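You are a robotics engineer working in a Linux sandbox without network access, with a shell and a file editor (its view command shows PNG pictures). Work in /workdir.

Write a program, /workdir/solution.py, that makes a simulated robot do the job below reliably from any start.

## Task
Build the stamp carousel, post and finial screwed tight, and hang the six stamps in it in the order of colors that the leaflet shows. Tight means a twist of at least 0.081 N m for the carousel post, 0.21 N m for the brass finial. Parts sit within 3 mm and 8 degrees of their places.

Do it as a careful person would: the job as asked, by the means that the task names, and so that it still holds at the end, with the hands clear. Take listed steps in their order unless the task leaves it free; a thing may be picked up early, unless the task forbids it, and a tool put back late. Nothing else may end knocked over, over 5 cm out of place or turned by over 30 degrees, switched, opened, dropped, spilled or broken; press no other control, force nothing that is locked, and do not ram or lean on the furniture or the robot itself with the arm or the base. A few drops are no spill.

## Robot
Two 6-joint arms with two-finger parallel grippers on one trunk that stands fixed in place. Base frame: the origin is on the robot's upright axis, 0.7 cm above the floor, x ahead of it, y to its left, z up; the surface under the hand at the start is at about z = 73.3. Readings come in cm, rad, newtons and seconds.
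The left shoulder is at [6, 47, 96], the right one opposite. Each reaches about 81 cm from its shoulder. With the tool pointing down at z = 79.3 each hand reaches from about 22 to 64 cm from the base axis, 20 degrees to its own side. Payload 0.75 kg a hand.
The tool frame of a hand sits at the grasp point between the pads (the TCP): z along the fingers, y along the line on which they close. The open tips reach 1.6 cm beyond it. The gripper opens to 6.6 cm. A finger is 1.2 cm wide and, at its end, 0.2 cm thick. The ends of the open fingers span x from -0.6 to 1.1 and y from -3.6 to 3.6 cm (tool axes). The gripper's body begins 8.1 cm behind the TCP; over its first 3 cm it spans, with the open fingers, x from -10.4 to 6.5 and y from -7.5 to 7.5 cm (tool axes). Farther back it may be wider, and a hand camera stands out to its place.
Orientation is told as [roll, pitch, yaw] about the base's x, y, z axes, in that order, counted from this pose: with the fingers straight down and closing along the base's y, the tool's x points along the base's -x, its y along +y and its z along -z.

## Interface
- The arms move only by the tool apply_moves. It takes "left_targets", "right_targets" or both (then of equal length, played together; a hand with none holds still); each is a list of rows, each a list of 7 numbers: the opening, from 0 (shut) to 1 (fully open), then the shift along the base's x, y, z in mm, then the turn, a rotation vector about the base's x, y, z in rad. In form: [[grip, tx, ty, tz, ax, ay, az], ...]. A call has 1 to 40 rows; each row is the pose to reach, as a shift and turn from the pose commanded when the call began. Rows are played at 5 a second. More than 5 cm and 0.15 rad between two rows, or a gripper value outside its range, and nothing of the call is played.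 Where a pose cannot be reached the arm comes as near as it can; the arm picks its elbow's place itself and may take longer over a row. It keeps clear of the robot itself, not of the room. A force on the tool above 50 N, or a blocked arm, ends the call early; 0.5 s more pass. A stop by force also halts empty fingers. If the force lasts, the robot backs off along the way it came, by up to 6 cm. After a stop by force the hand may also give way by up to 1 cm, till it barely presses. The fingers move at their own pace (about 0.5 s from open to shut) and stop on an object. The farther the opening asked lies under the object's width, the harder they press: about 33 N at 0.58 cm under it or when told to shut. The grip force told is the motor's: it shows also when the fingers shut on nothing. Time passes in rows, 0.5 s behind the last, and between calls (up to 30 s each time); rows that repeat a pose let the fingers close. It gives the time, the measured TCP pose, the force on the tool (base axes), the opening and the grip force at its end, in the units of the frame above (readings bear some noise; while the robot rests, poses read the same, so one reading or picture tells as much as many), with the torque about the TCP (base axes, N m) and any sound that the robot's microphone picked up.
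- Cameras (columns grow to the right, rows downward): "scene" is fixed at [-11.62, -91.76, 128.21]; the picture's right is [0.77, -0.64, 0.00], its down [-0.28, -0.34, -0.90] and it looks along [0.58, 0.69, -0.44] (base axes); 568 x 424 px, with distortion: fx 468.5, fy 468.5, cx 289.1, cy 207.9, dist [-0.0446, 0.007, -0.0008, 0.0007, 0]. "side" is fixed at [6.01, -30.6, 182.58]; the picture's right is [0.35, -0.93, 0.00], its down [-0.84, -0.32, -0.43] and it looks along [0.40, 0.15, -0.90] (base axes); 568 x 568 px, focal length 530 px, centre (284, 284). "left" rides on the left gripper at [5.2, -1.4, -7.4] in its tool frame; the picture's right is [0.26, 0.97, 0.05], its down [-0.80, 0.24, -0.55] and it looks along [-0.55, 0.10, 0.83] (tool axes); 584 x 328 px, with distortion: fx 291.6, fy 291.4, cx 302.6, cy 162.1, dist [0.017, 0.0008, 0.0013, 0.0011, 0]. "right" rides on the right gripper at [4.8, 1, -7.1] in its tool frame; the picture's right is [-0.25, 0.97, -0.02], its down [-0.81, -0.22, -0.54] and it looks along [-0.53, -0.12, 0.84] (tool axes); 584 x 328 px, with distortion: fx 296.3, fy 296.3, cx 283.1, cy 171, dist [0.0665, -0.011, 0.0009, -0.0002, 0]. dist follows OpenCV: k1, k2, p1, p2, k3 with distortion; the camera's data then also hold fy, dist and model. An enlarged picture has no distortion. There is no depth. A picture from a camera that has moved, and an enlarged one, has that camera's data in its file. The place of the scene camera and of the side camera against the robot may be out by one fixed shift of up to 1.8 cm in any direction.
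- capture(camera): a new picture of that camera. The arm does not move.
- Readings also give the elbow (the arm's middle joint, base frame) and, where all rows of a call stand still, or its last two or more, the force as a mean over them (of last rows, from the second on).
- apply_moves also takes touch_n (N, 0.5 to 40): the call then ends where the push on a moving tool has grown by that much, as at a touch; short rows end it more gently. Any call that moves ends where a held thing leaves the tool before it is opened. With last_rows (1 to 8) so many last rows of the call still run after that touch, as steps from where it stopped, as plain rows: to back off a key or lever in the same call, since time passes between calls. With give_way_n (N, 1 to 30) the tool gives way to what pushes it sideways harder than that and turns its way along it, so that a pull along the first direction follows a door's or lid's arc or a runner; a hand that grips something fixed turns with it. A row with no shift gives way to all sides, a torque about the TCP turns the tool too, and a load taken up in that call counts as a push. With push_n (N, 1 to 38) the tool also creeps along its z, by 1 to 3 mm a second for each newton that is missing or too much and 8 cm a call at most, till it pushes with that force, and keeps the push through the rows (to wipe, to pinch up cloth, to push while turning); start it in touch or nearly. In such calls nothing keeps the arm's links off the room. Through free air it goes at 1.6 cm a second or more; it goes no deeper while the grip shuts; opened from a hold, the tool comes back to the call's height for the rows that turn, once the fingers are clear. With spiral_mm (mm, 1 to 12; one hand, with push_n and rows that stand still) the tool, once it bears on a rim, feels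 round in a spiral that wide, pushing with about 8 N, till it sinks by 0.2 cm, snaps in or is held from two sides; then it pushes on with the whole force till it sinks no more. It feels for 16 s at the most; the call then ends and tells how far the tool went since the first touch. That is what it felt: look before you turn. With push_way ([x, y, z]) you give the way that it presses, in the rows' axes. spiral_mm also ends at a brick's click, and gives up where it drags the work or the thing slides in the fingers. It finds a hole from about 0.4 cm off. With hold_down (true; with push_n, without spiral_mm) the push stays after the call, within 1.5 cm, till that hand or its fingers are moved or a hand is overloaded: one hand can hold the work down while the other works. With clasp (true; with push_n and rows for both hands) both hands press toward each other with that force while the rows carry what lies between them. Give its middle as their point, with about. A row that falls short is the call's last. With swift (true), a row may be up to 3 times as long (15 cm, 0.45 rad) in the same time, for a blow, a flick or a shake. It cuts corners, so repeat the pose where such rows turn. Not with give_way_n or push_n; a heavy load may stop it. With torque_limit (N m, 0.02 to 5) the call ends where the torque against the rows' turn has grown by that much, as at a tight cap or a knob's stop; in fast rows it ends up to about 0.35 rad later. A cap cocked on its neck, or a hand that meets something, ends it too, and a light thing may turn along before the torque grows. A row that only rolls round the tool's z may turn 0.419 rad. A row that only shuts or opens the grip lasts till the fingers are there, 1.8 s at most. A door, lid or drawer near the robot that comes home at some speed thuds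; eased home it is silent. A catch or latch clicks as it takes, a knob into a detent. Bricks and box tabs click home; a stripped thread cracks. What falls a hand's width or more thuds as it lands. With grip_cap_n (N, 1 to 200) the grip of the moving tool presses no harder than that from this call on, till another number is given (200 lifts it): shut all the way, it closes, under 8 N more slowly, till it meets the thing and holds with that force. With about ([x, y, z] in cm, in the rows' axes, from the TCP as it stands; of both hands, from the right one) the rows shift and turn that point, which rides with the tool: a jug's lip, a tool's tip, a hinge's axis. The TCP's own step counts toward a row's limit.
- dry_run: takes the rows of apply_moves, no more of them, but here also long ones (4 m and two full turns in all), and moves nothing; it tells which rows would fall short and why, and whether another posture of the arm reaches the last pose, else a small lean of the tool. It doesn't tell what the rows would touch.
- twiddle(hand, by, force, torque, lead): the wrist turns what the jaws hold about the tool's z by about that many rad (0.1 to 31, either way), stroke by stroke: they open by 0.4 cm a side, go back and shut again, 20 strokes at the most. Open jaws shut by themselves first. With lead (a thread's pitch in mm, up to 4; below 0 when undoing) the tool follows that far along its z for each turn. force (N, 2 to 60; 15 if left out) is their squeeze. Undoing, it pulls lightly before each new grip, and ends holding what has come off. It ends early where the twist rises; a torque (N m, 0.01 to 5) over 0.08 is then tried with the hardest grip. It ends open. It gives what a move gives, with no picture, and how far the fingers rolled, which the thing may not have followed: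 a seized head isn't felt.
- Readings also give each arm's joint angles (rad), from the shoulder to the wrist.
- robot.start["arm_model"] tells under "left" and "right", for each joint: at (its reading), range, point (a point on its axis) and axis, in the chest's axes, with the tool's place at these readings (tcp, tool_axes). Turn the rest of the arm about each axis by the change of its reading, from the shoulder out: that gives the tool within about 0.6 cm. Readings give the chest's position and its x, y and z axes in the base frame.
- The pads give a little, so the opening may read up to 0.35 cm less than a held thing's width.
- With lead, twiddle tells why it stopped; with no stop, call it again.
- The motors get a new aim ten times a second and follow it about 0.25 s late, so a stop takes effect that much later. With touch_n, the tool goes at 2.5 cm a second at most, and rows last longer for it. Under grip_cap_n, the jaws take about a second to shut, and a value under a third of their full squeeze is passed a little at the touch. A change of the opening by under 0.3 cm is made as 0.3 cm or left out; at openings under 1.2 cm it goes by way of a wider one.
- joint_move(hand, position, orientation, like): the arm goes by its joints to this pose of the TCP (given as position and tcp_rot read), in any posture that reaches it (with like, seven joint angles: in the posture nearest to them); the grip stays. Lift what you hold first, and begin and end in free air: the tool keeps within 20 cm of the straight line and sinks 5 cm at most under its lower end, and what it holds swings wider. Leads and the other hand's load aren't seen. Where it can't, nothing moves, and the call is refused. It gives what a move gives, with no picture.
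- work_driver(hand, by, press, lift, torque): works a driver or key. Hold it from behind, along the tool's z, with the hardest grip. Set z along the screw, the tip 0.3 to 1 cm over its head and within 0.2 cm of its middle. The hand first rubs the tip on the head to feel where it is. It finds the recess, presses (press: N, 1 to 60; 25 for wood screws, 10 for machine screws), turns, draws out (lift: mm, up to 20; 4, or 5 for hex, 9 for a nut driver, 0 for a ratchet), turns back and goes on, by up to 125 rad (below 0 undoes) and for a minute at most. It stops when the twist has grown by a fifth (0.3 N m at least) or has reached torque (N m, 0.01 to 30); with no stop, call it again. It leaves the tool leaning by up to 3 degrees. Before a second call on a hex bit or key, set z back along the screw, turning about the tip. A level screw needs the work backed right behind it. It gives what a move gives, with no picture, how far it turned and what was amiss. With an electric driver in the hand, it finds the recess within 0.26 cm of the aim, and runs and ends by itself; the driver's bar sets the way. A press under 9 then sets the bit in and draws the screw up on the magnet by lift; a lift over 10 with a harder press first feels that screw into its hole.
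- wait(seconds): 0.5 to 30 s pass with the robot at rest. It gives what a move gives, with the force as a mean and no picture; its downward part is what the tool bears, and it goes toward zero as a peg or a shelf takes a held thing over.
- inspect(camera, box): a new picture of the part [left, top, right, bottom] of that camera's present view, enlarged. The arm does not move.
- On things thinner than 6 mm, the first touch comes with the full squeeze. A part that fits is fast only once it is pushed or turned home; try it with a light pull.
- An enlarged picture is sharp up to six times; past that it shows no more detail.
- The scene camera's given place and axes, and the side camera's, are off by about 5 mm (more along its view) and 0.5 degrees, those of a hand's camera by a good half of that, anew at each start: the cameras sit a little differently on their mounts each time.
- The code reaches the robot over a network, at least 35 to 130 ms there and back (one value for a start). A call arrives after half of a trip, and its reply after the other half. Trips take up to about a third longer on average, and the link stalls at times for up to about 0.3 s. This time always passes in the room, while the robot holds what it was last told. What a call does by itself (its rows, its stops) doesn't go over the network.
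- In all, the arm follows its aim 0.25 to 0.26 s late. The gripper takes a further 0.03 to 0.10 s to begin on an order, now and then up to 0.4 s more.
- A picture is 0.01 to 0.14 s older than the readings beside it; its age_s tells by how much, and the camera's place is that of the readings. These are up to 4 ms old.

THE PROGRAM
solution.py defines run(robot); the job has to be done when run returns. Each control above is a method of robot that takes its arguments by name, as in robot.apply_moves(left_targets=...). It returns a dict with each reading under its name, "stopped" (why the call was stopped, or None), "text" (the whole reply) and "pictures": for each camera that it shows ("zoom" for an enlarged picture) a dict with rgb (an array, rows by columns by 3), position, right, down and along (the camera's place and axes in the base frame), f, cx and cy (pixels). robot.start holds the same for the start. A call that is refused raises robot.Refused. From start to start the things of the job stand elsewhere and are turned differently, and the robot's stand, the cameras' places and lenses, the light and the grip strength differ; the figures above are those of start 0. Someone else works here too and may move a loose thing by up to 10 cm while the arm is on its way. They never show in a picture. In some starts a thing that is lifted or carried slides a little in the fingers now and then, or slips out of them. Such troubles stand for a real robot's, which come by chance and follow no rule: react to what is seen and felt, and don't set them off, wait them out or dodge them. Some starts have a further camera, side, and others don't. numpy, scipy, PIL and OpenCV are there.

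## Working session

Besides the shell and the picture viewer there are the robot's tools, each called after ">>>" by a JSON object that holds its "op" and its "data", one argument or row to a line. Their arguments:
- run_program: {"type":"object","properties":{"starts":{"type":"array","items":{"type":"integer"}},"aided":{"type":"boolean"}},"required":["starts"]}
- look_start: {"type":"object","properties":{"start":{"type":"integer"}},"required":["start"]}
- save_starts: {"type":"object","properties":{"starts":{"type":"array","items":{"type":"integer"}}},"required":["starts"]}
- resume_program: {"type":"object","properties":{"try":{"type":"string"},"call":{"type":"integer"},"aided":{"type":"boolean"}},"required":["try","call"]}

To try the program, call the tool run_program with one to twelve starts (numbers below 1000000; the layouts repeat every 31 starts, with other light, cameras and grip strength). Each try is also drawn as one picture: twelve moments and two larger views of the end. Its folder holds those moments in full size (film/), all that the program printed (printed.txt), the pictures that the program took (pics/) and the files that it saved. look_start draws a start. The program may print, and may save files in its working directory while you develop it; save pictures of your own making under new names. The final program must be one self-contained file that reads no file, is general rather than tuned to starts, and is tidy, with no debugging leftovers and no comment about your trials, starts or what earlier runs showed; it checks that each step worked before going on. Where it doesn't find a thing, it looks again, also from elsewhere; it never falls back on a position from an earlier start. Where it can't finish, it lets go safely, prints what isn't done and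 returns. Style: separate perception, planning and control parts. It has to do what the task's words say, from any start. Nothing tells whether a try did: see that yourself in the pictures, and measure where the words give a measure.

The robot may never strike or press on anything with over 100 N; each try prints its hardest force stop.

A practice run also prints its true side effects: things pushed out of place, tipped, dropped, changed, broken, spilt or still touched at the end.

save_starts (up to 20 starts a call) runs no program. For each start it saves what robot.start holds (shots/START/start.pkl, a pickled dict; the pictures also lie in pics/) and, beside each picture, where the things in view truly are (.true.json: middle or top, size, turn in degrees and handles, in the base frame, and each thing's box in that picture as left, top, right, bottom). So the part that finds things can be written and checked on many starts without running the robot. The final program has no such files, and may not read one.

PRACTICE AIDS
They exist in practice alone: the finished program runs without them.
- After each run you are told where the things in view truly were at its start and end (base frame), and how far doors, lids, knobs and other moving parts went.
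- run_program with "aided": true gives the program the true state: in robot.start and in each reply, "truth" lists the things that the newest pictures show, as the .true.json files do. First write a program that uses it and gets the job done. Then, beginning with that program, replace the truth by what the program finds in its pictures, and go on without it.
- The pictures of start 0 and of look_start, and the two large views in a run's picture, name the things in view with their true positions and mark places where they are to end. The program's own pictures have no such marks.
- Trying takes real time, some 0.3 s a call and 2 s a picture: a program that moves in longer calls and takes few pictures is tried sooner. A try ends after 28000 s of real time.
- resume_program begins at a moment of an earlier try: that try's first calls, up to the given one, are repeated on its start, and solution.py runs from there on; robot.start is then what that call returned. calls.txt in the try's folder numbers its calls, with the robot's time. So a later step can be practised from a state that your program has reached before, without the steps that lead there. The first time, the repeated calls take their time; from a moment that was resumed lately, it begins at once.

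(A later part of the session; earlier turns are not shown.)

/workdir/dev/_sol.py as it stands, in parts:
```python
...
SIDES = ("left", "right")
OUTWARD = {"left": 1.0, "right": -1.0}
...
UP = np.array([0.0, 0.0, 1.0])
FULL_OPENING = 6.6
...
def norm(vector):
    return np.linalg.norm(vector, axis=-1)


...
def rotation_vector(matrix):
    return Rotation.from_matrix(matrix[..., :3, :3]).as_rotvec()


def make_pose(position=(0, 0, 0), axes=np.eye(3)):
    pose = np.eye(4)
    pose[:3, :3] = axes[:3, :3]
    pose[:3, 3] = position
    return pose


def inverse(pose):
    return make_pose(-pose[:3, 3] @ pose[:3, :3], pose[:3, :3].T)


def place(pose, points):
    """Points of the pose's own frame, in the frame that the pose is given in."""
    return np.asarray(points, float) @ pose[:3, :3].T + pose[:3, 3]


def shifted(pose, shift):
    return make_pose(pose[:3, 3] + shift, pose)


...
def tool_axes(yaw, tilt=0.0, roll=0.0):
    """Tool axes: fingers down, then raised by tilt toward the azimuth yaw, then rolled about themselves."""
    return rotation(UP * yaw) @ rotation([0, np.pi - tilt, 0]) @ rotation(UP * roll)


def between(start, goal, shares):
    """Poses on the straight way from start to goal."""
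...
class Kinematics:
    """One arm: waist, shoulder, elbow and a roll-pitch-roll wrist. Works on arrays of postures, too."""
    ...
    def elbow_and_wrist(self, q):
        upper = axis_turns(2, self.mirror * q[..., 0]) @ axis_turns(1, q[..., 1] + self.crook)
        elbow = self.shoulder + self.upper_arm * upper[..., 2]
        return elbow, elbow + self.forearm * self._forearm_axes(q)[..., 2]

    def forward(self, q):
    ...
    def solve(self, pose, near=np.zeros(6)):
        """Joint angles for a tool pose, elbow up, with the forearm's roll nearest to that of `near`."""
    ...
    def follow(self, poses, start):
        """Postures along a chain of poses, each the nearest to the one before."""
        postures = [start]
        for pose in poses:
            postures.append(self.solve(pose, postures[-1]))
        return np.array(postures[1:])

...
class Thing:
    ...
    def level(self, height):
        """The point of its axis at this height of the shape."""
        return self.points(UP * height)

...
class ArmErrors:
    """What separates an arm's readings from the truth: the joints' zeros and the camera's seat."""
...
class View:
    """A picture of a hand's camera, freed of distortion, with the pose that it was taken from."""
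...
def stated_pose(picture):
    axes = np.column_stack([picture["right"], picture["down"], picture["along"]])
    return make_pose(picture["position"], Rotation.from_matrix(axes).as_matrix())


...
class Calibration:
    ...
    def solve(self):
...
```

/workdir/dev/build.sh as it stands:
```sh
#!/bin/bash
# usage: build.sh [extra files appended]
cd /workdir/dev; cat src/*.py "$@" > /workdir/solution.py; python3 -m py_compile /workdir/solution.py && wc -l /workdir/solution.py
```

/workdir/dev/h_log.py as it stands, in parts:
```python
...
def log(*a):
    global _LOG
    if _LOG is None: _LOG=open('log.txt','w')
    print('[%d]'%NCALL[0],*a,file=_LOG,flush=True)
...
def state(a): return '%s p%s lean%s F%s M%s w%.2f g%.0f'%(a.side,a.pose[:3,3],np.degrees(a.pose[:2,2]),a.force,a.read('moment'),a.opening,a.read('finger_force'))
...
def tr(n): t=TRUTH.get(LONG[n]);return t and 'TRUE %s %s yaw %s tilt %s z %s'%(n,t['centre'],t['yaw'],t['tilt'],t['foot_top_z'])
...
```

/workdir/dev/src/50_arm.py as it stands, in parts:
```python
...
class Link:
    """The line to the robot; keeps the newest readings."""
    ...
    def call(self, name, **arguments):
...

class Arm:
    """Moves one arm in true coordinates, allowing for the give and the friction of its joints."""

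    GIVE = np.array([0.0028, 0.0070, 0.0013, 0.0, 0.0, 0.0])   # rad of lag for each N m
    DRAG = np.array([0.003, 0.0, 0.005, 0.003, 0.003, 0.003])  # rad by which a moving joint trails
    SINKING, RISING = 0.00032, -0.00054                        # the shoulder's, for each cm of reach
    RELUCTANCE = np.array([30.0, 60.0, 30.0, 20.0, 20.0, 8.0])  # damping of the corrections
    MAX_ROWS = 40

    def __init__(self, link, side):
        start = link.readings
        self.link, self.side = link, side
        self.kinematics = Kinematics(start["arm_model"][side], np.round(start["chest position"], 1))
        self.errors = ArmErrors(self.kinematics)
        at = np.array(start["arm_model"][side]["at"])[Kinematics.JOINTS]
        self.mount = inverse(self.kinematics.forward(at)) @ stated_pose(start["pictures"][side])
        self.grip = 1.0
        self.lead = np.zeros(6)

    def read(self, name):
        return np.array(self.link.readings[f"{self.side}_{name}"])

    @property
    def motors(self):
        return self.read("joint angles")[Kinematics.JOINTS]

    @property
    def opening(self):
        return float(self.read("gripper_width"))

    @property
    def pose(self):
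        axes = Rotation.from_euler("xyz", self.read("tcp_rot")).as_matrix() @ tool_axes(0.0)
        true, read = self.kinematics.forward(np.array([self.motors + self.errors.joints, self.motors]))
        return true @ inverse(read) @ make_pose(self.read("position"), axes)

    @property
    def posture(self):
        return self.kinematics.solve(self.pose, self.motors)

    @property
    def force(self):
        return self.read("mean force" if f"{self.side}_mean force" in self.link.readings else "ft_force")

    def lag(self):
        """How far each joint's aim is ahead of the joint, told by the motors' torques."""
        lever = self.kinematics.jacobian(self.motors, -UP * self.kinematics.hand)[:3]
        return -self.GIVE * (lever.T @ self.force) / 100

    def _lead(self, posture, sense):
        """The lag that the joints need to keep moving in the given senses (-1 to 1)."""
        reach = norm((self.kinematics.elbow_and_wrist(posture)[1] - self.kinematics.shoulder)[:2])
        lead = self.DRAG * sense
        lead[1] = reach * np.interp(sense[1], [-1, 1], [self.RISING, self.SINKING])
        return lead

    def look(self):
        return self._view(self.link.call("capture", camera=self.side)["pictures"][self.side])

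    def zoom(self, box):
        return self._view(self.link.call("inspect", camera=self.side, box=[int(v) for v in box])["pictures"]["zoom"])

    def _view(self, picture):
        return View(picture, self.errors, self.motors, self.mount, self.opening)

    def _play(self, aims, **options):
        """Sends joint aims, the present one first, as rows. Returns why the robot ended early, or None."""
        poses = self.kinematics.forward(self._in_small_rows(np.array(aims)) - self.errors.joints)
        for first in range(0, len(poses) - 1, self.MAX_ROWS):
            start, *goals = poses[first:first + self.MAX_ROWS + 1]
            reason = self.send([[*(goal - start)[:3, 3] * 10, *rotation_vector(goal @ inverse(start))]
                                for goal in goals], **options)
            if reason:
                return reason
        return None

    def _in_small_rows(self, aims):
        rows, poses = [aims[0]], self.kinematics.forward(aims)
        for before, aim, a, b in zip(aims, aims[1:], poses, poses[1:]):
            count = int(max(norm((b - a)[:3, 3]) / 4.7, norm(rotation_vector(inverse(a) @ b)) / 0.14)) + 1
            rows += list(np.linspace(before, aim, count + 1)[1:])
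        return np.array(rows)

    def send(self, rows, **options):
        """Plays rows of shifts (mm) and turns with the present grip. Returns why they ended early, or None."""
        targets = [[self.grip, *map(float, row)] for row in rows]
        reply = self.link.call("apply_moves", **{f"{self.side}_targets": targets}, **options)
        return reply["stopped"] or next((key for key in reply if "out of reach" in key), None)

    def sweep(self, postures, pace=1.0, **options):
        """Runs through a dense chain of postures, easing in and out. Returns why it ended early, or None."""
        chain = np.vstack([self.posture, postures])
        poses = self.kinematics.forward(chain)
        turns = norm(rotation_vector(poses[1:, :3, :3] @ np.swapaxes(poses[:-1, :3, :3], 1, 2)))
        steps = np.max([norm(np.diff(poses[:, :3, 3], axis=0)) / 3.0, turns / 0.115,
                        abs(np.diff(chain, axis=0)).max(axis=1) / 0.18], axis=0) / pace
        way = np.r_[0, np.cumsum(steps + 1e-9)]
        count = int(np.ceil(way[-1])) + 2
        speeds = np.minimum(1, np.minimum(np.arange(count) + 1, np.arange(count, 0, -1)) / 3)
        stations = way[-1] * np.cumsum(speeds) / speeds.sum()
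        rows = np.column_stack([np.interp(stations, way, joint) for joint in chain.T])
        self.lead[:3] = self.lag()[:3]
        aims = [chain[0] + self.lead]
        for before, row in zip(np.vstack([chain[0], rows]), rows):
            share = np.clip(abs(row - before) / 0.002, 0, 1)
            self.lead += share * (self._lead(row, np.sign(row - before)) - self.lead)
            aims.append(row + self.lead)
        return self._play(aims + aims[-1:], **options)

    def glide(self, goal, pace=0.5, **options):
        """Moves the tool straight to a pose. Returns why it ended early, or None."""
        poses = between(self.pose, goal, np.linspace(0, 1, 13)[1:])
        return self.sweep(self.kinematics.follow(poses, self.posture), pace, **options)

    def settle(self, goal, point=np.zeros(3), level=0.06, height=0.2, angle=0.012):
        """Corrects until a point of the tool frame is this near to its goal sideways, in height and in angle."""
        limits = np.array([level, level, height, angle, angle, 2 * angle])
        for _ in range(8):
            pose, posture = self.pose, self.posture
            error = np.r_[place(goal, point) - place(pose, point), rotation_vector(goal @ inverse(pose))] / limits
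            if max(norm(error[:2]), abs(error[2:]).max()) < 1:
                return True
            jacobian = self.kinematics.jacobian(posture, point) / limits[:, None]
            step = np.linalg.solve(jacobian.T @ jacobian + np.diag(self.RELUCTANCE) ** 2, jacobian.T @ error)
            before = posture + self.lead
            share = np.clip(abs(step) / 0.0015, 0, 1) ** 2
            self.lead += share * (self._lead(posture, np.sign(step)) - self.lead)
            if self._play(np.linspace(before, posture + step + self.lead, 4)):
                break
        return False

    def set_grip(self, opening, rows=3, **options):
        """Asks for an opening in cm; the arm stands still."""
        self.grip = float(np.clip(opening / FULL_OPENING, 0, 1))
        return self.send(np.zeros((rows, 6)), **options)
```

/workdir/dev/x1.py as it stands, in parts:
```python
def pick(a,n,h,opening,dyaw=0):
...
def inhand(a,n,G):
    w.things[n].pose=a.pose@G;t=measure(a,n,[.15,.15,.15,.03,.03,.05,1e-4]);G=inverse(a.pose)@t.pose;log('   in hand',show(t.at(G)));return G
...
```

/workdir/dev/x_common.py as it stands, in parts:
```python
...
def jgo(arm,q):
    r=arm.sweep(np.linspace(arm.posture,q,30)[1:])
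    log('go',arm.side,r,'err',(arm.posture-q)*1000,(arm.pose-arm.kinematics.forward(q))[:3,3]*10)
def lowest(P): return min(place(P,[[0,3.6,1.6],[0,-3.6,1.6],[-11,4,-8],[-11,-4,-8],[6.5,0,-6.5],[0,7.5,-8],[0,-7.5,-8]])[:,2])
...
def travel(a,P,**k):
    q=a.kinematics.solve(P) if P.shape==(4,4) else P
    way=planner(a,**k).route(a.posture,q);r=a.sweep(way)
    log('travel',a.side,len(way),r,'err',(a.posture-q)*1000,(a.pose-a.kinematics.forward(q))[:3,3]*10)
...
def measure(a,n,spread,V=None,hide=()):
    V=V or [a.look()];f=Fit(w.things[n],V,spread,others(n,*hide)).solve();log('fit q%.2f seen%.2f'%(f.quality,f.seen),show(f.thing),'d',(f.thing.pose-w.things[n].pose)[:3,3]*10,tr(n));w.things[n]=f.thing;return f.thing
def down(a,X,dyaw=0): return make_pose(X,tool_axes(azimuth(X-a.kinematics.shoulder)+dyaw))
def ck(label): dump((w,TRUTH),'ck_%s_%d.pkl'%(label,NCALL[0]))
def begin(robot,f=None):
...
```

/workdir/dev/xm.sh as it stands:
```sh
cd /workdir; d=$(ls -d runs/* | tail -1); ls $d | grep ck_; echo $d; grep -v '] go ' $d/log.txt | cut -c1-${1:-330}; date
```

```bash
cd /workdir/dev; python3 - <<'E'
s=open('src/50_arm.py').read()
a=s.index('class Arm:');s=s[:a]+'''class Arm:
    """Moves one arm in true coordinates, allowing for the sag and the friction of its joints.

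    `aim` is what the motors were last told; `lead` is how far each joint's aim is into its band of friction.
    """

    SAG = np.array([0, 18.5, 9, 45, 20, 0]) / 1000          # rad for each unit of gravity's torque
    BAND = np.array([2.8, 6.5, 3, 2, 3, 3.2]) / 1000        # rad by which a moving joint trails
    LOADED_BAND = np.array([0, 9.5, 6, 9, 6, 0]) / 1000     # more of that for each unit of torque
    MAX_ROWS = 40

    def __init__(self, link, side):
        start = link.readings
        self.link, self.side = link, side
        self.kinematics = Kinematics(start["arm_model"][side], np.round(start["chest position"], 1))
        self.errors = ArmErrors(self.kinematics)
        at = np.array(start["arm_model"][side]["at"])[Kinematics.JOINTS]
        self.mount = inverse(self.kinematics.forward(at)) @ stated_pose(start["pictures"][side])
        self.grip = 1.0
        self.lead = np.zeros(6)
        self.aim = self.posture + self._give(self.posture)[0]
        self.free_moves = 0

    def read(self, name):
        return np.array(self.link.readings[f"{self.side}_{name}"])

    @property
    def motors(self):
        return self.read("joint angles")[Kinematics.JOINTS]

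    @property
    def opening(self):
        return float(self.read("gripper_width"))

    @property
    def pose(self):
        axes = Rotation.from_euler("xyz", self.read("tcp_rot")).as_matrix() @ tool_axes(0.0)
        true, read = self.kinematics.forward(np.array([self.motors + self.errors.joints, self.motors]))
        return true @ inverse(read) @ make_pose(self.read("position"), axes)

    @property
    def posture(self):
        return self.kinematics.solve(self.pose, self.motors)

    @property
    def target(self):
        """The posture that the arm would now have if it touched nothing."""
        posture = self.aim + self.errors.joints - self.lead
        return posture - self._give(posture)[0]

    def _give(self, posture):
        """Each joint's sag and its band of friction in a posture."""
        postures = posture + 1e-5 * np.eye(7, 6)
        (elbow, wrist), tool = self.kinematics.elbow_and_wrist(postures), self.kinematics.forward(postures)
        energy = (0.3 * elbow[:, 2] + 0.7 * wrist[:, 2]) / 30 + 0.15 * tool[:, 2, 2] - 0.015 * tool[:, 2, 0]
        torque = (energy[:6] - energy[6]) / 1e-5
        return self.SAG * torque, self.BAND + self.LOADED_BAND * abs(torque)

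    def look(self):
        return self._view(self.link.call("capture", camera=self.side)["pictures"][self.side])

    def zoom(self, box):
        return self._view(self.link.call("inspect", camera=self.side, box=[int(v) for v in box])["pictures"]["zoom"])

    def _view(self, picture):
        return View(picture, self.errors, self.motors, self.mount, self.opening)

    def _send(self, aims, **options):
        """Plays joint aims as rows. Returns why the robot ended them early, or None."""
        for first in range(0, len(aims), self.MAX_ROWS):
            chunk = aims[first:first + self.MAX_ROWS]
            start = self.kinematics.forward(self.aim)
            rows = [[self.grip, *(goal - start)[:3, 3] * 10, *rotation_vector(goal @ inverse(start))]
                    for goal in self.kinematics.forward(chunk)]
            reply = self.link.call("apply_moves", **{f"{self.side}_targets": np.array(rows).tolist()}, **options)
            reason = reply["stopped"] or next((key for key in reply if "out of reach" in key), None)
            if reason:
                self.aim, self.free_moves = self.posture - self.errors.joints, 0
                sag, band = self._give(self.posture)
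                self.lead = np.clip(-sag, -band, band)
                self.aim += sag + self.lead
                return reason
            for aim in chunk:
                band = self._give(aim)[1]
                self.aim, self.lead = aim, np.clip(self.lead + aim - self.aim, -band, band)
        return None

    def play(self, postures, **options):
        """Runs through postures, a row for each. Returns why the robot ended early, or None."""
        before, lead, aims = self.target, self.lead, [self.aim]
        for posture in postures:
            sag, band = self._give(posture)
            lead = lead + np.clip(abs(posture - before) / 0.002, 0, 1) * (band * np.sign(posture - before) - lead)
            aim, before = posture + sag + lead - self.errors.joints, posture
            a, b = self.kinematics.forward([aims[-1], aim])
            count = int(max(norm((b - a)[:3, 3]) / 4.7, norm(rotation_vector(inverse(a) @ b)) / 0.14)) + 1
            aims += list(np.linspace(aims[-1], aim, count + 1)[1:])
        return self._send(aims[1:], **options)

    def sweep(self, postures, pace=1.0, touching=False, **options):
        """Runs through a dense chain of postures, easing in and out. Returns why it ended early, or None."""
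        chain = np.vstack([self.target, postures])
        poses = self.kinematics.forward(chain)
        turns = norm(rotation_vector(poses[1:, :3, :3] @ np.swapaxes(poses[:-1, :3, :3], 1, 2)))
        steps = np.max([norm(np.diff(poses[:, :3, 3], axis=0)) / 3.0, turns / 0.115,
                        abs(np.diff(chain, axis=0)).max(axis=1) / 0.18], axis=0) / pace
        way = np.r_[0, np.cumsum(steps + 1e-9)]
        count = int(np.ceil(way[-1])) + 2
        speeds = np.minimum(1, np.minimum(np.arange(count) + 1, np.arange(count, 0, -1)) / 3)
        stations = way[-1] * np.cumsum(speeds) / speeds.sum()
        reason = self.play(np.column_stack([np.interp(stations, way, joint) for joint in chain.T]), **options)
        if not reason and not touching:
            self.free_moves += 1
            self.aim = self.aim + (self.posture - self.target) / min(self.free_moves, 8)
        return reason

    def glide(self, goal, pace=0.5, **options):
        """Moves the tool straight to a pose. Returns why it ended early, or None."""
        poses = between(self.kinematics.forward(self.target), goal, np.linspace(0, 1, 13)[1:])
        return self.sweep(self.kinematics.follow(poses, self.target), pace, **options)

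    def settle(self, goal, point=np.zeros(3), level=0.08, height=0.25, angle=0.017):
        """Corrects, with as few joints as will do, until a point of the tool frame is this near to its goal."""
        limits = np.array([level, level, height, angle, angle, 2 * angle])
        for _ in range(8):
            pose, posture = self.pose, self.posture
            error = np.r_[place(goal, point) - place(pose, point), rotation_vector(goal @ inverse(pose))] / limits
            if max(norm(error[:2]), abs(error[2]), norm(error[3:5]), abs(error[5])) < 1:
                return True
            for joints in ([0, 0, 0, 1, 1, 1], [1, 0, 1, 1, 1, 1], [1] * 6):
                jacobian = self.kinematics.jacobian(posture, point) / limits[:, None] * joints
                step = np.linalg.solve(jacobian.T @ jacobian + 100 * np.eye(6), jacobian.T @ error)
                if norm(error - jacobian @ step) < 0.85:
                    break
            slack = self._give(posture)[1] * np.sign(step) - self.lead
            step = 0.85 * step + 0.85 * slack * np.clip(abs(step) / 0.004, 0, 1)
            if self._send(np.linspace(self.aim, self.aim + step, 4 + int(abs(step).sum() / 0.1))[1:]):
                break
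        return False

    def roll(self, angle, step=0.4, **options):
        """Turns the tool about its own axis alone. Returns why it ended early, or None."""
        goal = self.aim + np.eye(6)[5] * angle * self.kinematics.mirror
        return self._send(np.linspace(self.aim, goal, 2 + int(abs(angle) / step))[1:], **options)

    def set_grip(self, opening, **options):
        """Asks for an opening in cm; the arm stands still."""
        self.grip = float(np.clip(opening / FULL_OPENING, 0, 1))
        return self._send([self.aim] * 3, **options)


'''
open('src/50_arm.py','w').write(s)
E
cat > x2.py <<'E'
def main(robot):
    link=Link(robot);L,R=[Arm(link,s) for s in SIDES];rng=np.random.default_rng(1)
    for a in (L,R):
        jgo(a,a.kinematics.solve(shifted(a.pose,UP*(106-a.pose[2,3]))))
        a.home=a.kinematics.solve(make_pose([34,45*OUTWARD[a.side],104],tool_axes(0,.2)));jgo(a,a.home)
    for a in (R,L):
      n=0
      while n<12:
        X=rng.uniform([28,-10,95],[46,35,97])*[1,OUTWARD[a.side],1];P=make_pose(X,tool_axes(rng.uniform(-3,3),rng.choice([0,0,0,.5]),rng.uniform(-3,3)));q=a.kinematics.solve(shifted(P,UP*4))
        if a.kinematics.slack(q)<.05 or q[4]<.4 or lowest(P)<93: continue
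        n+=1;jgo(a,q);glide(a,P);settle(a,P,UP*(1 if n%2 else 10))
        settle(a,shifted(P,rng.normal(0,.15,3)*[1,1,0]),UP*(1 if n%2 else 10))
      P=down(a,np.array([38,0,98.]));jgo(a,a.kinematics.solve(P));glide(a,shifted(P,-UP*2))
      for x in (-1.4,-1.4,2.8,2.8,-5.6,5.6,-2.8): log('roll',a.roll(x,torque_limit=.05 if abs(x)>5 else .5),state(a),a.posture[5])
      log('roll',a.roll(2,torque_limit=.02),state(a),a.posture[5])
      for i in range(3): glide(a,shifted(P,UP*(i%2)*3))
      jgo(a,a.home)
E
./build.sh h_log.py x_common.py x1.py x2.py
```

```text
1085 /workdir/solution.py
```

>>> {"op": "run_program", "data": {
  "starts": [7,16],
  "aided": true
}}

```text
start 7: the program ran to its end; ended at 18 s after 6 calls; force stops 0; side effects: none; picture: runs/011_start7/film.png
truly, at the start (base frame, cm): carousel foot middle [45.1, -2.2, 76.2], turned 99.0 degrees; stamp holder disc middle [47.4, -36.3, 76.0], turned 83.0 degrees; red office stamp middle [36.1, 9.7, 78.6], turned 137.0 degrees; yellow office stamp middle [40.9, 15.3, 78.6], turned 162.0 degrees; green office stamp middle [56.0, 32.1, 77.9], turned -90.0 degrees; blue office stamp middle [47.2, 28.0, 78.6], turned -99.0 degrees; white office stamp middle [42.6, 9.1, 78.6], turned 173.0 degrees; black office stamp middle [28.6, 31.0, 78.6], turned 150.0 degrees; carousel post middle [31.9, -37.1, 81.5], turned 172.0 degrees; brass finial middle [33.2, -53.8, 76.2], turned -176.0 degrees; stamp board middle [36.6, 19.6, 75.0], turned -91.0 degrees; carousel leaflet middle [69.3, -9.4, 87.9], turned -91.0 degrees; carousel board middle [40.3, -47.1, 75.4], turned -92.0 degrees
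truly, at the end (base frame, cm): carousel foot middle [45.1, -2.2, 76.2], turned 99.0 degrees; stamp holder disc middle [47.4, -36.3, 76.0], turned 83.0 degrees; red office stamp middle [36.1, 9.7, 78.6], turned 137.0 degrees; yellow office stamp middle [40.9, 15.3, 78.6], turned 162.0 degrees; green office stamp middle [56.0, 32.1, 77.9], turned -90.0 degrees; blue office stamp middle [47.2, 28.0, 78.6], turned -99.0 degrees; white office stamp middle [42.6, 9.1, 78.6], turned 173.0 degrees; black office stamp middle [28.6, 31.0, 78.6], turned 150.0 degrees; carousel post middle [31.9, -37.1, 81.5], turned 172.0 degrees; brass finial middle [33.2, -53.8, 76.2], turned -176.0 degrees; carousel board middle [40.3, -47.1, 75.4], turned -92.0 degrees; stamp board middle [36.6, 19.6, 75.0], turned -91.0 degrees; carousel leaflet middle [69.3, -9.4, 87.9], turned -91.0 degrees
ERR

start 16: the program ran to its end; ended at 18 s after 6 calls; force stops 0; side effects: none; picture: runs/011_start16/film.png
truly, at the start (base frame, cm): carousel foot middle [45.4, -11.0, 75.3], turned -33.0 degrees; stamp holder disc middle [49.0, -49.9, 75.1], turned 123.0 degrees; white office stamp middle [41.0, 33.6, 77.6], turned -18.0 degrees; yellow office stamp middle [44.9, 36.1, 77.6], turned -38.0 degrees; green office stamp middle [30.8, 30.4, 77.6], turned -8.0 degrees; blue office stamp middle [57.6, 14.9, 77.0], turned -140.0 degrees; red office stamp middle [41.1, 15.8, 77.6], turned -77.0 degrees; black office stamp middle [57.9, 26.2, 77.0], turned 114.0 degrees; carousel post middle [44.3, -32.7, 80.6], turned -82.0 degrees; brass finial middle [28.2, -44.7, 74.7], turned -61.0 degrees; stamp board middle [40.2, 26.7, 74.0], turned -86.0 degrees; carousel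 leaflet middle [72.6, -8.9, 87.0], turned -90.0 degrees
truly, at the end (base frame, cm): carousel foot middle [45.4, -11.0, 75.3], turned -33.0 degrees; stamp holder disc middle [49.0, -49.9, 75.1], turned 123.0 degrees; white office stamp middle [41.0, 33.6, 77.6], turned -18.0 degrees; yellow office stamp middle [44.9, 36.1, 77.6], turned -38.0 degrees; green office stamp middle [30.8, 30.4, 77.6], turned -8.0 degrees; blue office stamp middle [57.6, 14.9, 77.0], turned -140.0 degrees; red office stamp middle [41.1, 15.8, 77.6], turned -77.0 degrees; black office stamp middle [57.9, 26.2, 77.0], turned 114.0 degrees; carousel post middle [44.3, -32.7, 80.6], turned -82.0 degrees; brass finial middle [28.2, -44.7, 74.7], turned -61.0 degrees; carousel board middle [48.8, -43.2, 74.5], turned -104.0 degrees; stamp board middle [40.2, 26.7, 74.0], turned -86.0 degrees; carousel leaflet middle [72.6, -8.9, 87.0], turned -90.0 degrees
ERR
```

```bash
cd /workdir/dev; cat ../runs/011*/log.txt | grep settle | awk '{print $3,$4}' | sort | uniq -c; head -72 ../runs/011_start16/log.txt | cut -c1-150
```

```text
      2 n%2 else
[1] go left None err [-1.6   2.19 -0.45  1.35  5.94 -1.61] [-0.3  0.9 -0.7]
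[2] go left None err [-0.98  0.56  6.98  2.63 -5.75 -2.56] [-0.4 -0.2 -2.3]
[3] go right None err [ 0.9   0.76 11.72 -2.21 -7.86 -1.57] [ 0.  -0.  -3.8]
[4] go right None err [ 2.31  4.38 -9.01 -0.3  10.68  4.23] [0.2 0.6 1.4]
[5] go right None err [-0.05 -3.22  2.36  1.05 -1.77 -0.54] [-0.43  0.01  0.42]
[6] Traceback (most recent call last):
  File "solution.py", line 1066, in run
    try: main(robot)
         ~~~~^^^^^^^
  File "solution.py", line 1079, in main
    n+=1;jgo(a,q);glide(a,P);settle(a,P,UP*(1 if n%2 else 10))
                  ~~~~~^^^^^
  File "solution.py", line 1024, in glide
    r=a.glide(P,*x,**k);log('glide',r,(a.pose-P)[:3,3]*10,state(a))
                                                          ~~~~~^^^
  File "solution.py", line 969, in state
    def state(a): return '%s p%s lean%s F%s M%s w%.2f g%.0f'%(a.side,a.pose[:3,3],np.degrees(a.pose[:2,2]),a.force,a.read('moment'),a.opening,a.read('
                                                                                                           ^^^^^^^
AttributeError: 'Arm' object has no attribute 'force'
```

```bash
cd /workdir/dev; sed -i "s/a.force,a.read('moment')/a.read('ft_force'),a.read('moment')/" h_log.py; ./build.sh h_log.py x_common.py x1.py x2.py
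```

```text
1085 /workdir/solution.py
```

>>> {"op": "run_program", "data": {
  "starts": [16],
  "aided": true
}}

```text
start 16: the program ran to its end; ended at 406 s after 219 calls; force stops 0; side effects: none; picture: runs/012_start16/film.png
truly, at the start (base frame, cm): carousel foot middle [45.4, -11.0, 75.3], turned -33.0 degrees; stamp holder disc middle [49.0, -49.9, 75.1], turned 123.0 degrees; white office stamp middle [41.0, 33.6, 77.6], turned -18.0 degrees; yellow office stamp middle [44.9, 36.1, 77.6], turned -38.0 degrees; green office stamp middle [30.8, 30.4, 77.6], turned -8.0 degrees; blue office stamp middle [57.6, 14.9, 77.0], turned -140.0 degrees; red office stamp middle [41.1, 15.8, 77.6], turned -77.0 degrees; black office stamp middle [57.9, 26.2, 77.0], turned 114.0 degrees; carousel post middle [44.3, -32.7, 80.6], turned -82.0 degrees; brass finial middle [28.2, -44.7, 74.7], turned -61.0 degrees; stamp board middle [40.2, 26.7, 74.0], turned -86.0 degrees; carousel leaflet middle [72.6, -8.9, 87.0], turned -90.0 degrees
truly, at the end (base frame, cm): carousel foot middle [45.4, -11.0, 75.3], turned -33.0 degrees; stamp holder disc middle [49.0, -49.9, 75.1], turned 123.0 degrees; white office stamp middle [41.0, 33.6, 77.6], turned -18.0 degrees; yellow office stamp middle [44.9, 36.1, 77.6], turned -38.0 degrees; green office stamp middle [30.8, 30.4, 77.6], turned -8.0 degrees; blue office stamp middle [57.6, 14.9, 77.0], turned -140.0 degrees; red office stamp middle [41.1, 15.8, 77.6], turned -77.0 degrees; black office stamp middle [57.9, 26.2, 77.0], turned 114.0 degrees; carousel post middle [44.3, -32.7, 80.6], turned -82.0 degrees; brass finial middle [28.2, -44.7, 74.7], turned -61.0 degrees; carousel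 board middle [48.8, -43.2, 74.5], turned -104.0 degrees; stamp board middle [40.2, 26.7, 74.0], turned -86.0 degrees
```

```bash
cd /workdir/dev; cat ../runs/012*/log.txt | grep settle | awk '{print $3,$4}' | sort | uniq -c | tr '\n' ';'; sed -n 29,72p ../runs/012_start16/log.txt | cut -c1-150
```

```text
      9 False 8;     11 True 0;     12 True 1;      5 True 2;      5 True 3;      3 True 4;      2 True 5;      1 True 7;[56] go right None err [-1.92  0.37  3.36  2.73  0.93 -0.24] [-0.78 -0.69 -1.14]
[57] glide None [ 0.12 -0.19  0.56] right p[ 40.97 -27.62  95.62] lean[-0.21  0.09] F[2.  1.2 5.3] M[-0.14  0.34 -0.03] w6.60 g0
[57] settle True 0 [ 0.12 -0.19  0.56] [0.09 0.21 0.11]
[62] settle True 5 [-0.01 -0.48 -1.64] [-0.46  0.69 -0.24]
[63] go right None err [ 1.06  5.93 -5.56 -1.3   2.34  0.21] [ 0.86  0.67 -0.91]
[64] glide None [ 0.36 -0.33 -0.01] right p[ 44.58 -27.24  96.77] lean[ 0.02 -0.16] F[3.1 2.4 5.7] M[-0.17  0.34  0.01] w6.60 g0
[64] settle True 0 [ 0.36 -0.33 -0.01] [-0.16 -0.02 -0.23]
[72] settle False 8 [ 0.91  0.86 -0.91] [-0.17  0.92  0.57]
[73] go right None err [ 1.14  0.84 -4.92 -1.7   9.2   1.72] [-0.54 -0.48  1.08]
[74] glide None [-0.64 -0.28 -0.02] right p[31.15 -7.86 95.01] lean[0.16 0.03] F[1.7 0.7 5.9] M[-0.32  0.15  0.  ] w6.60 g0
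[74] settle True 0 [-0.64 -0.28 -0.02] [ 0.03 -0.16  0.49]
[74] settle True 0 [-0.43 -0.33 -0.02] [ 0.03 -0.16  0.49]
[75] go right None err [ 0.27  3.99 -4.57  3.79 -0.73 -1.3 ] [ 0.1   1.45 -0.65]
[76] glide None [1.1  1.45 0.55] right p[39.88 -9.26 96.79] lean[0.02 0.21] F[2.9 3.4 5. ] M[-0.37  0.18 -0.03] w6.60 g0
[77] settle True 1 [ 0.2  -0.05 -2.35] [-0.04  0.31 -0.18]
[85] settle False 8 [-0.42 -0.92  1.15] [-0.08  0.15 -0.07]
[86] go right None err [-3.69  1.16 -0.35 -1.28 -2.35 -4.1 ] [ 1.73 -0.87 -0.39]
[87] glide None [ 0.33 -1.47  0.81] right p[ 36.24 -16.54  96.76] lean[ 0.07 -0.11] F[2.2 1.5 5.4] M[-0.18  0.32  0.01] w6.60 g0
[88] settle True 1 [ 0.73 -0.27 -0.59] [ 0.11  0.01 -0.03]
[91] settle True 3 [0.21 0.33 0.91] [0.29 0.03 0.03]
[92] go right None err [-3.53  0.6  -4.25 -0.85  0.95 -4.29] [ 1.56 -0.99  1.01]
[93] glide None [ 0.66 -1.99 -0.09] right p[ 42.01 -25.8   96.51] lean[-0.12 -0.19] F[2.2 0.3 6.1] M[-0.26  0.34  0.04] w6.60 g0
[94] settle True 1 [-0.24 -0.19 -0.69] [0.25 0.18 0.05]
[95] settle True 1 [-0.15 -0.   -1.49] [-0.15  0.09  0.05]
[96] go right None err [ -0.24 -30.01  57.29   2.12 -27.28   2.51] [-0.55 -0.34  0.84]
[97] glide None [-1.2  0.3  0.3] right p[37.88  0.03 96.03] lean[-0.38 -0.36] F[ 1.4  1.3 -4.7] M[-0.12  0.09  0.01] w6.60 g0
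[98] roll None right p[37.86  0.02 95.99] lean[-0.08  0.08] F[17.2 24.7  3.8] M[-0.25  0.24  0.01] w6.60 g0 -1.394971678423259
[99] roll None right p[37.84  0.15 97.88] lean[0.84 1.59] F[1.4 1.9 3.5] M[-0.27  0.05  0.01] w6.60 g0 -2.787802934947477
[100] roll None right p[37.81  0.1  96.38] lean[0.19 0.49] F[ 3.3  5.1 -3. ] M[ 0.16 -0.01  0.02] w6.60 g0 -0.013475237366003062
[101] roll None right p[37.81  0.1  96.4 ] lean[0.15 0.38] F[12.5 19.   2.8] M[-0.25  0.19  0.01] w6.60 g0 2.7916300574936033
[102] roll None right p[37.81  0.11 96.92] lean[0.32 0.73] F[ -6.7 -10.7  -6.8] M[ 0.2  -0.22 -0.04] w6.60 g0 -2.7885726574269425
[103] roll None right p[37.81  0.17 97.87] lean[0.77 1.47] F[ -6.9 -10.3  -3.8] M[0.09 0.   0.01] w6.60 g0 2.78435838761579
[104] roll None right p[37.81  0.1  95.97] lean[0.04 0.25] F[-3.1 -4.  -6.5] M[ 0.35 -0.14  0.  ] w6.60 g0 0.007526351411822797
[105] roll None right p[37.81  0.07 96.3 ] lean[0.15 0.3 ] F[15.7 23.2  3.7] M[-0.38  0.15  0.  ] w6.60 g0 1.9924205872910261
[106] glide None [-4.1 -2.6  5.4] right p[37.59 -0.26 98.54] lean[0.52 0.76] F[ 9.7 14.8  2.3] M[-0.28  0.29 -0.04] w6.60 g0
[107] glide None [-8.8 -9.9 -6.2] right p[ 37.12  -0.99 100.38] lean[0.32 0.48] F[ 5.1  8.4 -3.3] M[ 0.24 -0.21 -0.07] w6.60 g0
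[108] glide None [-2.7 -2.4 -1.3] right p[37.73 -0.24 97.87] lean[0.16 0.03] F[-2.1 -3.4  1.9] M[-0.28  0.14  0.  ] w6.60 g0
[109] go right None err [ 5.43 -0.89  2.33 -1.25  1.68  7.65] [-1.   1.2 -0.6]
[110] go left None err [ 1.09  0.71  1.12 -0.31 -6.82  5.89] [ 0.52 -1.13 -0.68]
[111] glide None [-0.18 -1.03 -0.58] left p[41.82 13.55 95.24] lean[ 0.09 -0.07] F[ 1.3 -1.1  5.7] M[0.31 0.21 0.01] w6.60 g0
[119] settle False 8 [-0.88  0.47 -0.98] [ 0.53  0.46 -0.01]
[122] settle True 3 [-0.29  0.22 -1.38] [ 0.43  0.69 -0.01]
[123] go left None err [ 3.51  9.81 -9.18 -7.57  3.8   3.58] [ 1.86 -0.95 -0.5 ]
[124] glide None [ 1.06  0.05 -0.1 ] left p[32.28 27.86 95.77] lean[0.08 0.31] F[ 1.1 -2.4  5.7] M[ 0.27  0.3  -0.05] w6.60 g0
```

```bash
cd /workdir/dev; sed -i 's/level=0.08, height=0.25/level=0.11, height=0.25/' src/50_arm.py; cat > x2.py <<'E'
def q6pose(a,X,q6):
    q=a.kinematics.solve(down(a,X));q[5]=q6*a.kinematics.mirror;return a.kinematics.forward(q)
def strokes(n,count,opening,lim):
    for i in range(count):
        r=R.roll(5.4,torque_limit=lim);log('roll',r,state(R),R.posture[5]);R.look();log('   ',tr(n),tr('foot'),tr('disc') if n!='post' else '')
        R.set_grip(opening);R.roll(-2.7-R.aim[5]);log('back',state(R));R.set_grip(0,grip_cap_n=15)
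        if r: break
def main(robot):
    begin(robot)
    G=pick(R,'foot',1.7,4.5)
    P=make_pose([37,-8,R.pose[2,3]],R.pose);glide(R,P,.4,touching=True);G=inhand(R,'foot',G);glide(R,R.pose,touching=True)
    R.set_grip(5);glide(R,shifted(R.pose,UP*10));measure(R,'foot',[.3,.3,.1,.003,.003,.01,1e-4])
    G=pick(R,'post',8.5,4.)
    glide(R,shifted(R.pose,UP*5),.3);G=inhand(R,'post',G)
    foot=w.things['foot'];load=w.things['post'].at(G)
    def at(h): P=q6pose(R,foot.level(h),-2.7);return shifted(P,-P[:3,:3]@G[:3,3])
    travel(R,at(6.5),without=['post'],load=load);glide(R,at(4.6))
    G=inhand(R,'post',G);foot=measure(R,'foot',[.3,.3,.05,.003,.003,.01,1e-4])
    glide(R,at(3.45),.2);settle(R,at(3.45),G[:3,3]);G=inhand(R,'post',G)
    R.set_grip(0);ck('over')
    glide(R,at(2.5),.1,touching=True);G=inhand(R,'post',G)
    strokes('post',8,2.8,.12)
    R.set_grip(4);ck('post')
E
./build.sh h_log.py x_common.py x1.py x2.py
```

```text
1091 /workdir/solution.py
```

>>> {"op": "run_program", "data": {
  "starts": [4],
  "aided": true
}}

```text
start 4: the program ran to its end; ended at 242 s after 135 calls; force stops 0; side effects: none; picture: runs/013_start4/film.png
truly, at the start (base frame, cm): carousel foot middle [46.1, -9.4, 76.1], turned 108.0 degrees; stamp holder disc middle [46.1, -43.6, 75.9], turned 42.0 degrees; white office stamp middle [49.8, 17.0, 78.5], turned 34.0 degrees; yellow office stamp middle [30.0, 26.6, 78.5], turned -141.0 degrees; green office stamp middle [42.1, 11.6, 78.5], turned -73.0 degrees; blue office stamp middle [48.5, 26.6, 78.5], turned 177.0 degrees; red office stamp middle [42.7, 19.1, 78.5], turned -30.0 degrees; black office stamp middle [27.9, 19.5, 78.5], turned -1.0 degrees; carousel post middle [32.1, -32.2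, 81.5], turned 63.0 degrees; brass finial middle [34.9, -39.9, 76.1], turned -29.0 degrees; stamp board middle [39.4, 22.0, 74.8], turned -50.0 degrees; carousel leaflet middle [69.4, -7.9, 87.8], turned -89.0 degrees; carousel board middle [38.9, -42.8, 75.3], turned -101.0 degrees
truly, at the end (base frame, cm): carousel foot middle [40.8, -8.4, 76.1], turned 102.0 degrees; stamp holder disc middle [46.1, -43.6, 75.9], turned 42.0 degrees; white office stamp middle [49.8, 17.0, 78.5], turned 34.0 degrees; yellow office stamp middle [30.0, 26.6, 78.5], turned -141.0 degrees; green office stamp middle [42.1, 11.6, 78.5], turned -73.0 degrees; blue office stamp middle [48.5, 26.6, 78.5], turned 177.0 degrees; red office stamp middle [42.7, 19.1, 78.5], turned -30.0 degrees; black office stamp middle [27.9, 19.5, 78.5], turned -1.0 degrees; carousel post middle [25.8, -14.7, 75.4], turned 171.0 degrees; brass finial middle [34.9, -39.9, 76.1], turned -29.0 degrees; carousel leaflet middle [69.4, -7.9, 87.8], turned -89.0 degrees; stamp board middle [39.4, 22.0, 74.8], turned -50.0 degrees; carousel board middle [38.9, -42.8, 75.3], turned -101.0 degrees
```

```bash
bash /workdir/dev/xm.sh 230 | tail -48; ls /workdir/runs/013*
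```

```text
[75] settle True 0 [1.38 0.35 2.59] [ 0.07 -0.44  0.17]
[76] fit q0.58 seen1.00 post p[ 31.92 -32.48  75.04] lean[ 0.19 -0.04] yaw62 s1.000 d [-1.76 -2.8  -0.64] TRUE post [32.1, -32.2, 81.5] yaw 63.0 tilt 0 z [75.1, 87.9]
[77] glide None [0.39 0.8  2.16] right p[ 31.99 -32.41  85.65] lean[0.09 0.21] F[2.3 2.  6.2] M[-0.2   0.21  0.03] w3.96 g0
[80] settle True 3 [ 0.06 -0.23 -0.93] [-0.35  0.64  0.03]
[81] fit q0.73 seen1.00 post p[ 31.94 -32.48  74.98] lean[ 0.33 -0.01] yaw62 s1.000 d [ 0.18  0.04 -0.55] TRUE post [32.1, -32.2, 81.5] yaw 63.0 tilt 0 z [75.1, 87.9]
[81] settle True 0 [-0.33 -0.32 -0.38] [-0.35  0.64  0.06]
[82] shut right p[ 31.98 -32.51  85.07] lean[-0.74 -0.41] F[-11.6  -5.4   1.3] M[ 0.2  -0.22 -0.03] w1.68 g33
[83] fit q0.71 seen0.89 post p[ 31.93 -32.46  75.  ] lean[ 0.74 -0.4 ] yaw62 s1.000 d [-0.15  0.2   0.21] TRUE post [32.1, -32.3, 81.5] yaw 63.0 tilt 1 z [75.1, 87.9]
[84] glide None [-1.07 -0.35 -3.4 ] right p[ 31.87 -32.54  89.73] lean[-1.33 -0.53] F[ -0.4  -1.  -12.2] M[ 0.07 -0.31  0.07] w1.68 g33
[85] fit q0.77 seen0.89 post p[ 31.75 -32.53  79.65] lean[ 1.32 -0.17] yaw62 s1.000 d [ 0.36 -0.18 -0.16] TRUE post [31.9, -32.3, 86.2] yaw 63.0 tilt 1 z [79.8, 92.6]
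[85]    in hand post p[-0.15  0.04 10.09] lean[ 0.35 -0.61] yaw147 s1.000
[86] travel right 37 None err [ 1.25 -1.32  6.19 -3.12 -2.3   8.57] [-0.75 -0.9  -1.14]
[87] glide None [0.   1.35 0.23] right p[37.25 -7.98 89.11] lean[ 0.01 -0.17] F[2.5 3.3 5.7] M[-0.28  0.13  0.  ] w1.68 g34
[88] fit q0.80 seen0.89 post p[37.13 -8.14 79.05] lean[0.16 0.95] yaw-121 s1.000 d [-0.02 -0.35  0.23] TRUE post [37.0, -7.9, 85.6] yaw -121.0 tilt 1 z [79.2, 92.0]
[88]    in hand post p[-0.17  0.07 10.06] lean[ 0.49 -0.62] yaw147 s1.000
[89] fit q0.00 seen0.46 foot p[37.06 -8.14 74.4 ] lean[0.03 0.02] yaw107 s1.000 d [-0.64  0.71  0.  ] TRUE foot [40.8, -8.4, 76.1] yaw 102.0 tilt 0 z [74.5, 77.6]
[90] glide None [ 0.4  -0.05 -0.05] right p[37.22 -8.01 87.91] lean[ 0.   -0.17] F[2.8 3.8 4.8] M[-0.28  0.1  -0.01] w1.68 g33
[90] settle True 0 [ 0.4  -0.05 -0.05] [-0.17 -0.    0.11]
[91] fit q0.78 seen0.89 post p[37.08 -8.19 77.83] lean[0.21 0.92] yaw-121 s1.000 d [-0.23 -0.14 -0.23] TRUE post [37.0, -7.9, 84.4] yaw -120.0 tilt 1 z [78.0, 90.8]
[91]    in hand post p[-0.2   0.07 10.09] lean[ 0.52 -0.59] yaw147 s1.000
[93] glide None [ 0.33  0.07 -0.49] right p[37.24 -7.99 86.94] lean[-0.05 -0.32] F[ 0.2 -1.2  4.5] M[-0.26  0.08 -0.05] w1.68 g33
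[94] fit q0.80 seen0.89 post p[37.08 -8.16 76.89] lean[0.17 0.98] yaw-121 s1.000 d [-0.1   0.3   0.33] TRUE post [37.0, -7.9, 83.4] yaw -120.0 tilt 1 z [77.0, 89.8]
[94]    in hand post p[-0.19  0.04 10.05] lean[ 0.4  -0.54] yaw147 s1.000
[95] roll None right p[37.06 -8.02 86.57] lean[-0.35 -0.35] F[5.6 7.9 3.2] M[-0.25  0.2   0.01] w1.68 g33 2.68102705272148
[96]     TRUE post [36.9, -8.0, 83.0] yaw -69.0 tilt 1 z [76.7, 89.4] TRUE foot [40.8, -8.4, 76.1] yaw 102.0 tilt 0 z [74.5, 77.6] 
[98] back right p[37.04 -8.06 86.57] lean[-0.4 -0.5] F[-2.  -2.2  1.5] M[ 0.03  0.04 -0.01] w2.79 g0
[100] roll None right p[36.95 -8.08 86.54] lean[-0.5  -0.54] F[-1.8 -1.9  1.9] M[-0.13  0.01  0.02] w0.00 g26 2.7190806427905247
[101]     TRUE post [25.8, -14.7, 75.4] yaw 171.0 tilt 90 z [74.2, 76.7] TRUE foot [40.8, -8.4, 76.1] yaw 102.0 tilt 0 z [74.5, 77.6] 
[103] back right p[36.96 -8.08 86.54] lean[-0.47 -0.6 ] F[-7.1 -9.6  1.3] M[ 0.    0.14 -0.01] w2.79 g0
[105] roll None right p[36.97 -8.04 86.54] lean[-0.39 -0.57] F[-0.5 -1.1  2.3] M[-0.13 -0.03  0.05] w0.00 g0 2.7206221072909287
[106]     TRUE post [25.8, -14.7, 75.4] yaw 171.0 tilt 90 z [74.2, 76.7] TRUE foot [40.8, -8.4, 76.1] yaw 102.0 tilt 0 z [74.5, 77.6] 
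[108] back right p[36.96 -8.08 86.54] lean[-0.47 -0.6 ] F[ -9.1 -12.6  -0.6] M[ 0.18 -0.09 -0.04] w2.79 g0
[110] roll None right p[36.92 -8.03 86.54] lean[-0.5  -0.55] F[-10.4 -12.5   0.2] M[ 0.07 -0.15  0.01] w0.00 g26 2.7161721324730954
[111]     TRUE post [25.8, -14.7, 75.4] yaw 171.0 tilt 90 z [74.2, 76.7] TRUE foot [40.8, -8.4, 76.1] yaw 102.0 tilt 0 z [74.5, 77.6] 
[113] back right p[36.98 -8.   86.52] lean[-0.29 -0.45] F[-1.7 -1.8  2.1] M[-0.15  0.19 -0.06] w2.79 g0
[115] roll None right p[36.96 -8.07 86.52] lean[-0.33 -0.58] F[-1.2 -2.9  1.6] M[-0.05 -0.05  0.04] w0.00 g22 2.72216174189395
[116]     TRUE post [25.8, -14.7, 75.4] yaw 171.0 tilt 90 z [74.2, 76.7] TRUE foot [40.8, -8.4, 76.1] yaw 102.0 tilt 0 z [74.5, 77.6] 
[118] back right p[36.91 -8.05 86.55] lean[-0.57 -0.52] F[-1.7 -3.3  2.1] M[-0.14  0.18 -0.03] w2.79 g0
[120] roll None right p[36.98 -8.02 86.55] lean[-0.25 -0.48] F[ 0.8 -0.9  2.8] M[-0.24  0.15  0.04] w0.00 g0 2.720470367271182
[121]     TRUE post [25.8, -14.7, 75.4] yaw 171.0 tilt 90 z [74.2, 76.7] TRUE foot [40.8, -8.4, 76.1] yaw 102.0 tilt 0 z [74.5, 77.6] 
[123] back right p[37.   -8.02 86.56] lean[-0.37 -0.55] F[0.8 0.6 1.7] M[-0.25  0.21 -0.04] w2.79 g0
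[125] roll None right p[36.98 -8.05 86.57] lean[-0.33 -0.58] F[-2.  -1.9  2.4] M[-0.07 -0.03  0.04] w0.03 g0 2.722076364893897
[126]     TRUE post [25.8, -14.7, 75.4] yaw 171.0 tilt 90 z [74.2, 76.7] TRUE foot [40.8, -8.4, 76.1] yaw 102.0 tilt 0 z [74.5, 77.6] 
[128] back right p[36.93 -8.03 86.57] lean[-0.44 -0.53] F[-2.  -3.   0.8] M[0.   0.07 0.01] w2.82 g0
[130] roll None right p[36.94 -7.95 86.56] lean[-0.33 -0.35] F[-1.6 -1.3  2. ] M[-0.25  0.16 -0.02] w0.09 g0 2.7210158446836603
[131]     TRUE post [25.8, -14.7, 75.4] yaw 171.0 tilt 90 z [74.2, 76.7] TRUE foot [40.8, -8.4, 76.1] yaw 102.0 tilt 0 z [74.5, 77.6] 
[133] back right p[36.99 -8.   86.51] lean[-0.29 -0.45] F[-3.5 -4.9  0.7] M[ 0.05 -0.11  0.02] w2.79 g0
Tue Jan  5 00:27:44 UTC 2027
calls.pkl
calls.txt
ck_cal_49.pkl
ck_over_92.pkl
ck_post_135.pkl
film
film.png
log.txt
pics
printed.txt
solution.py
views.pkl
```

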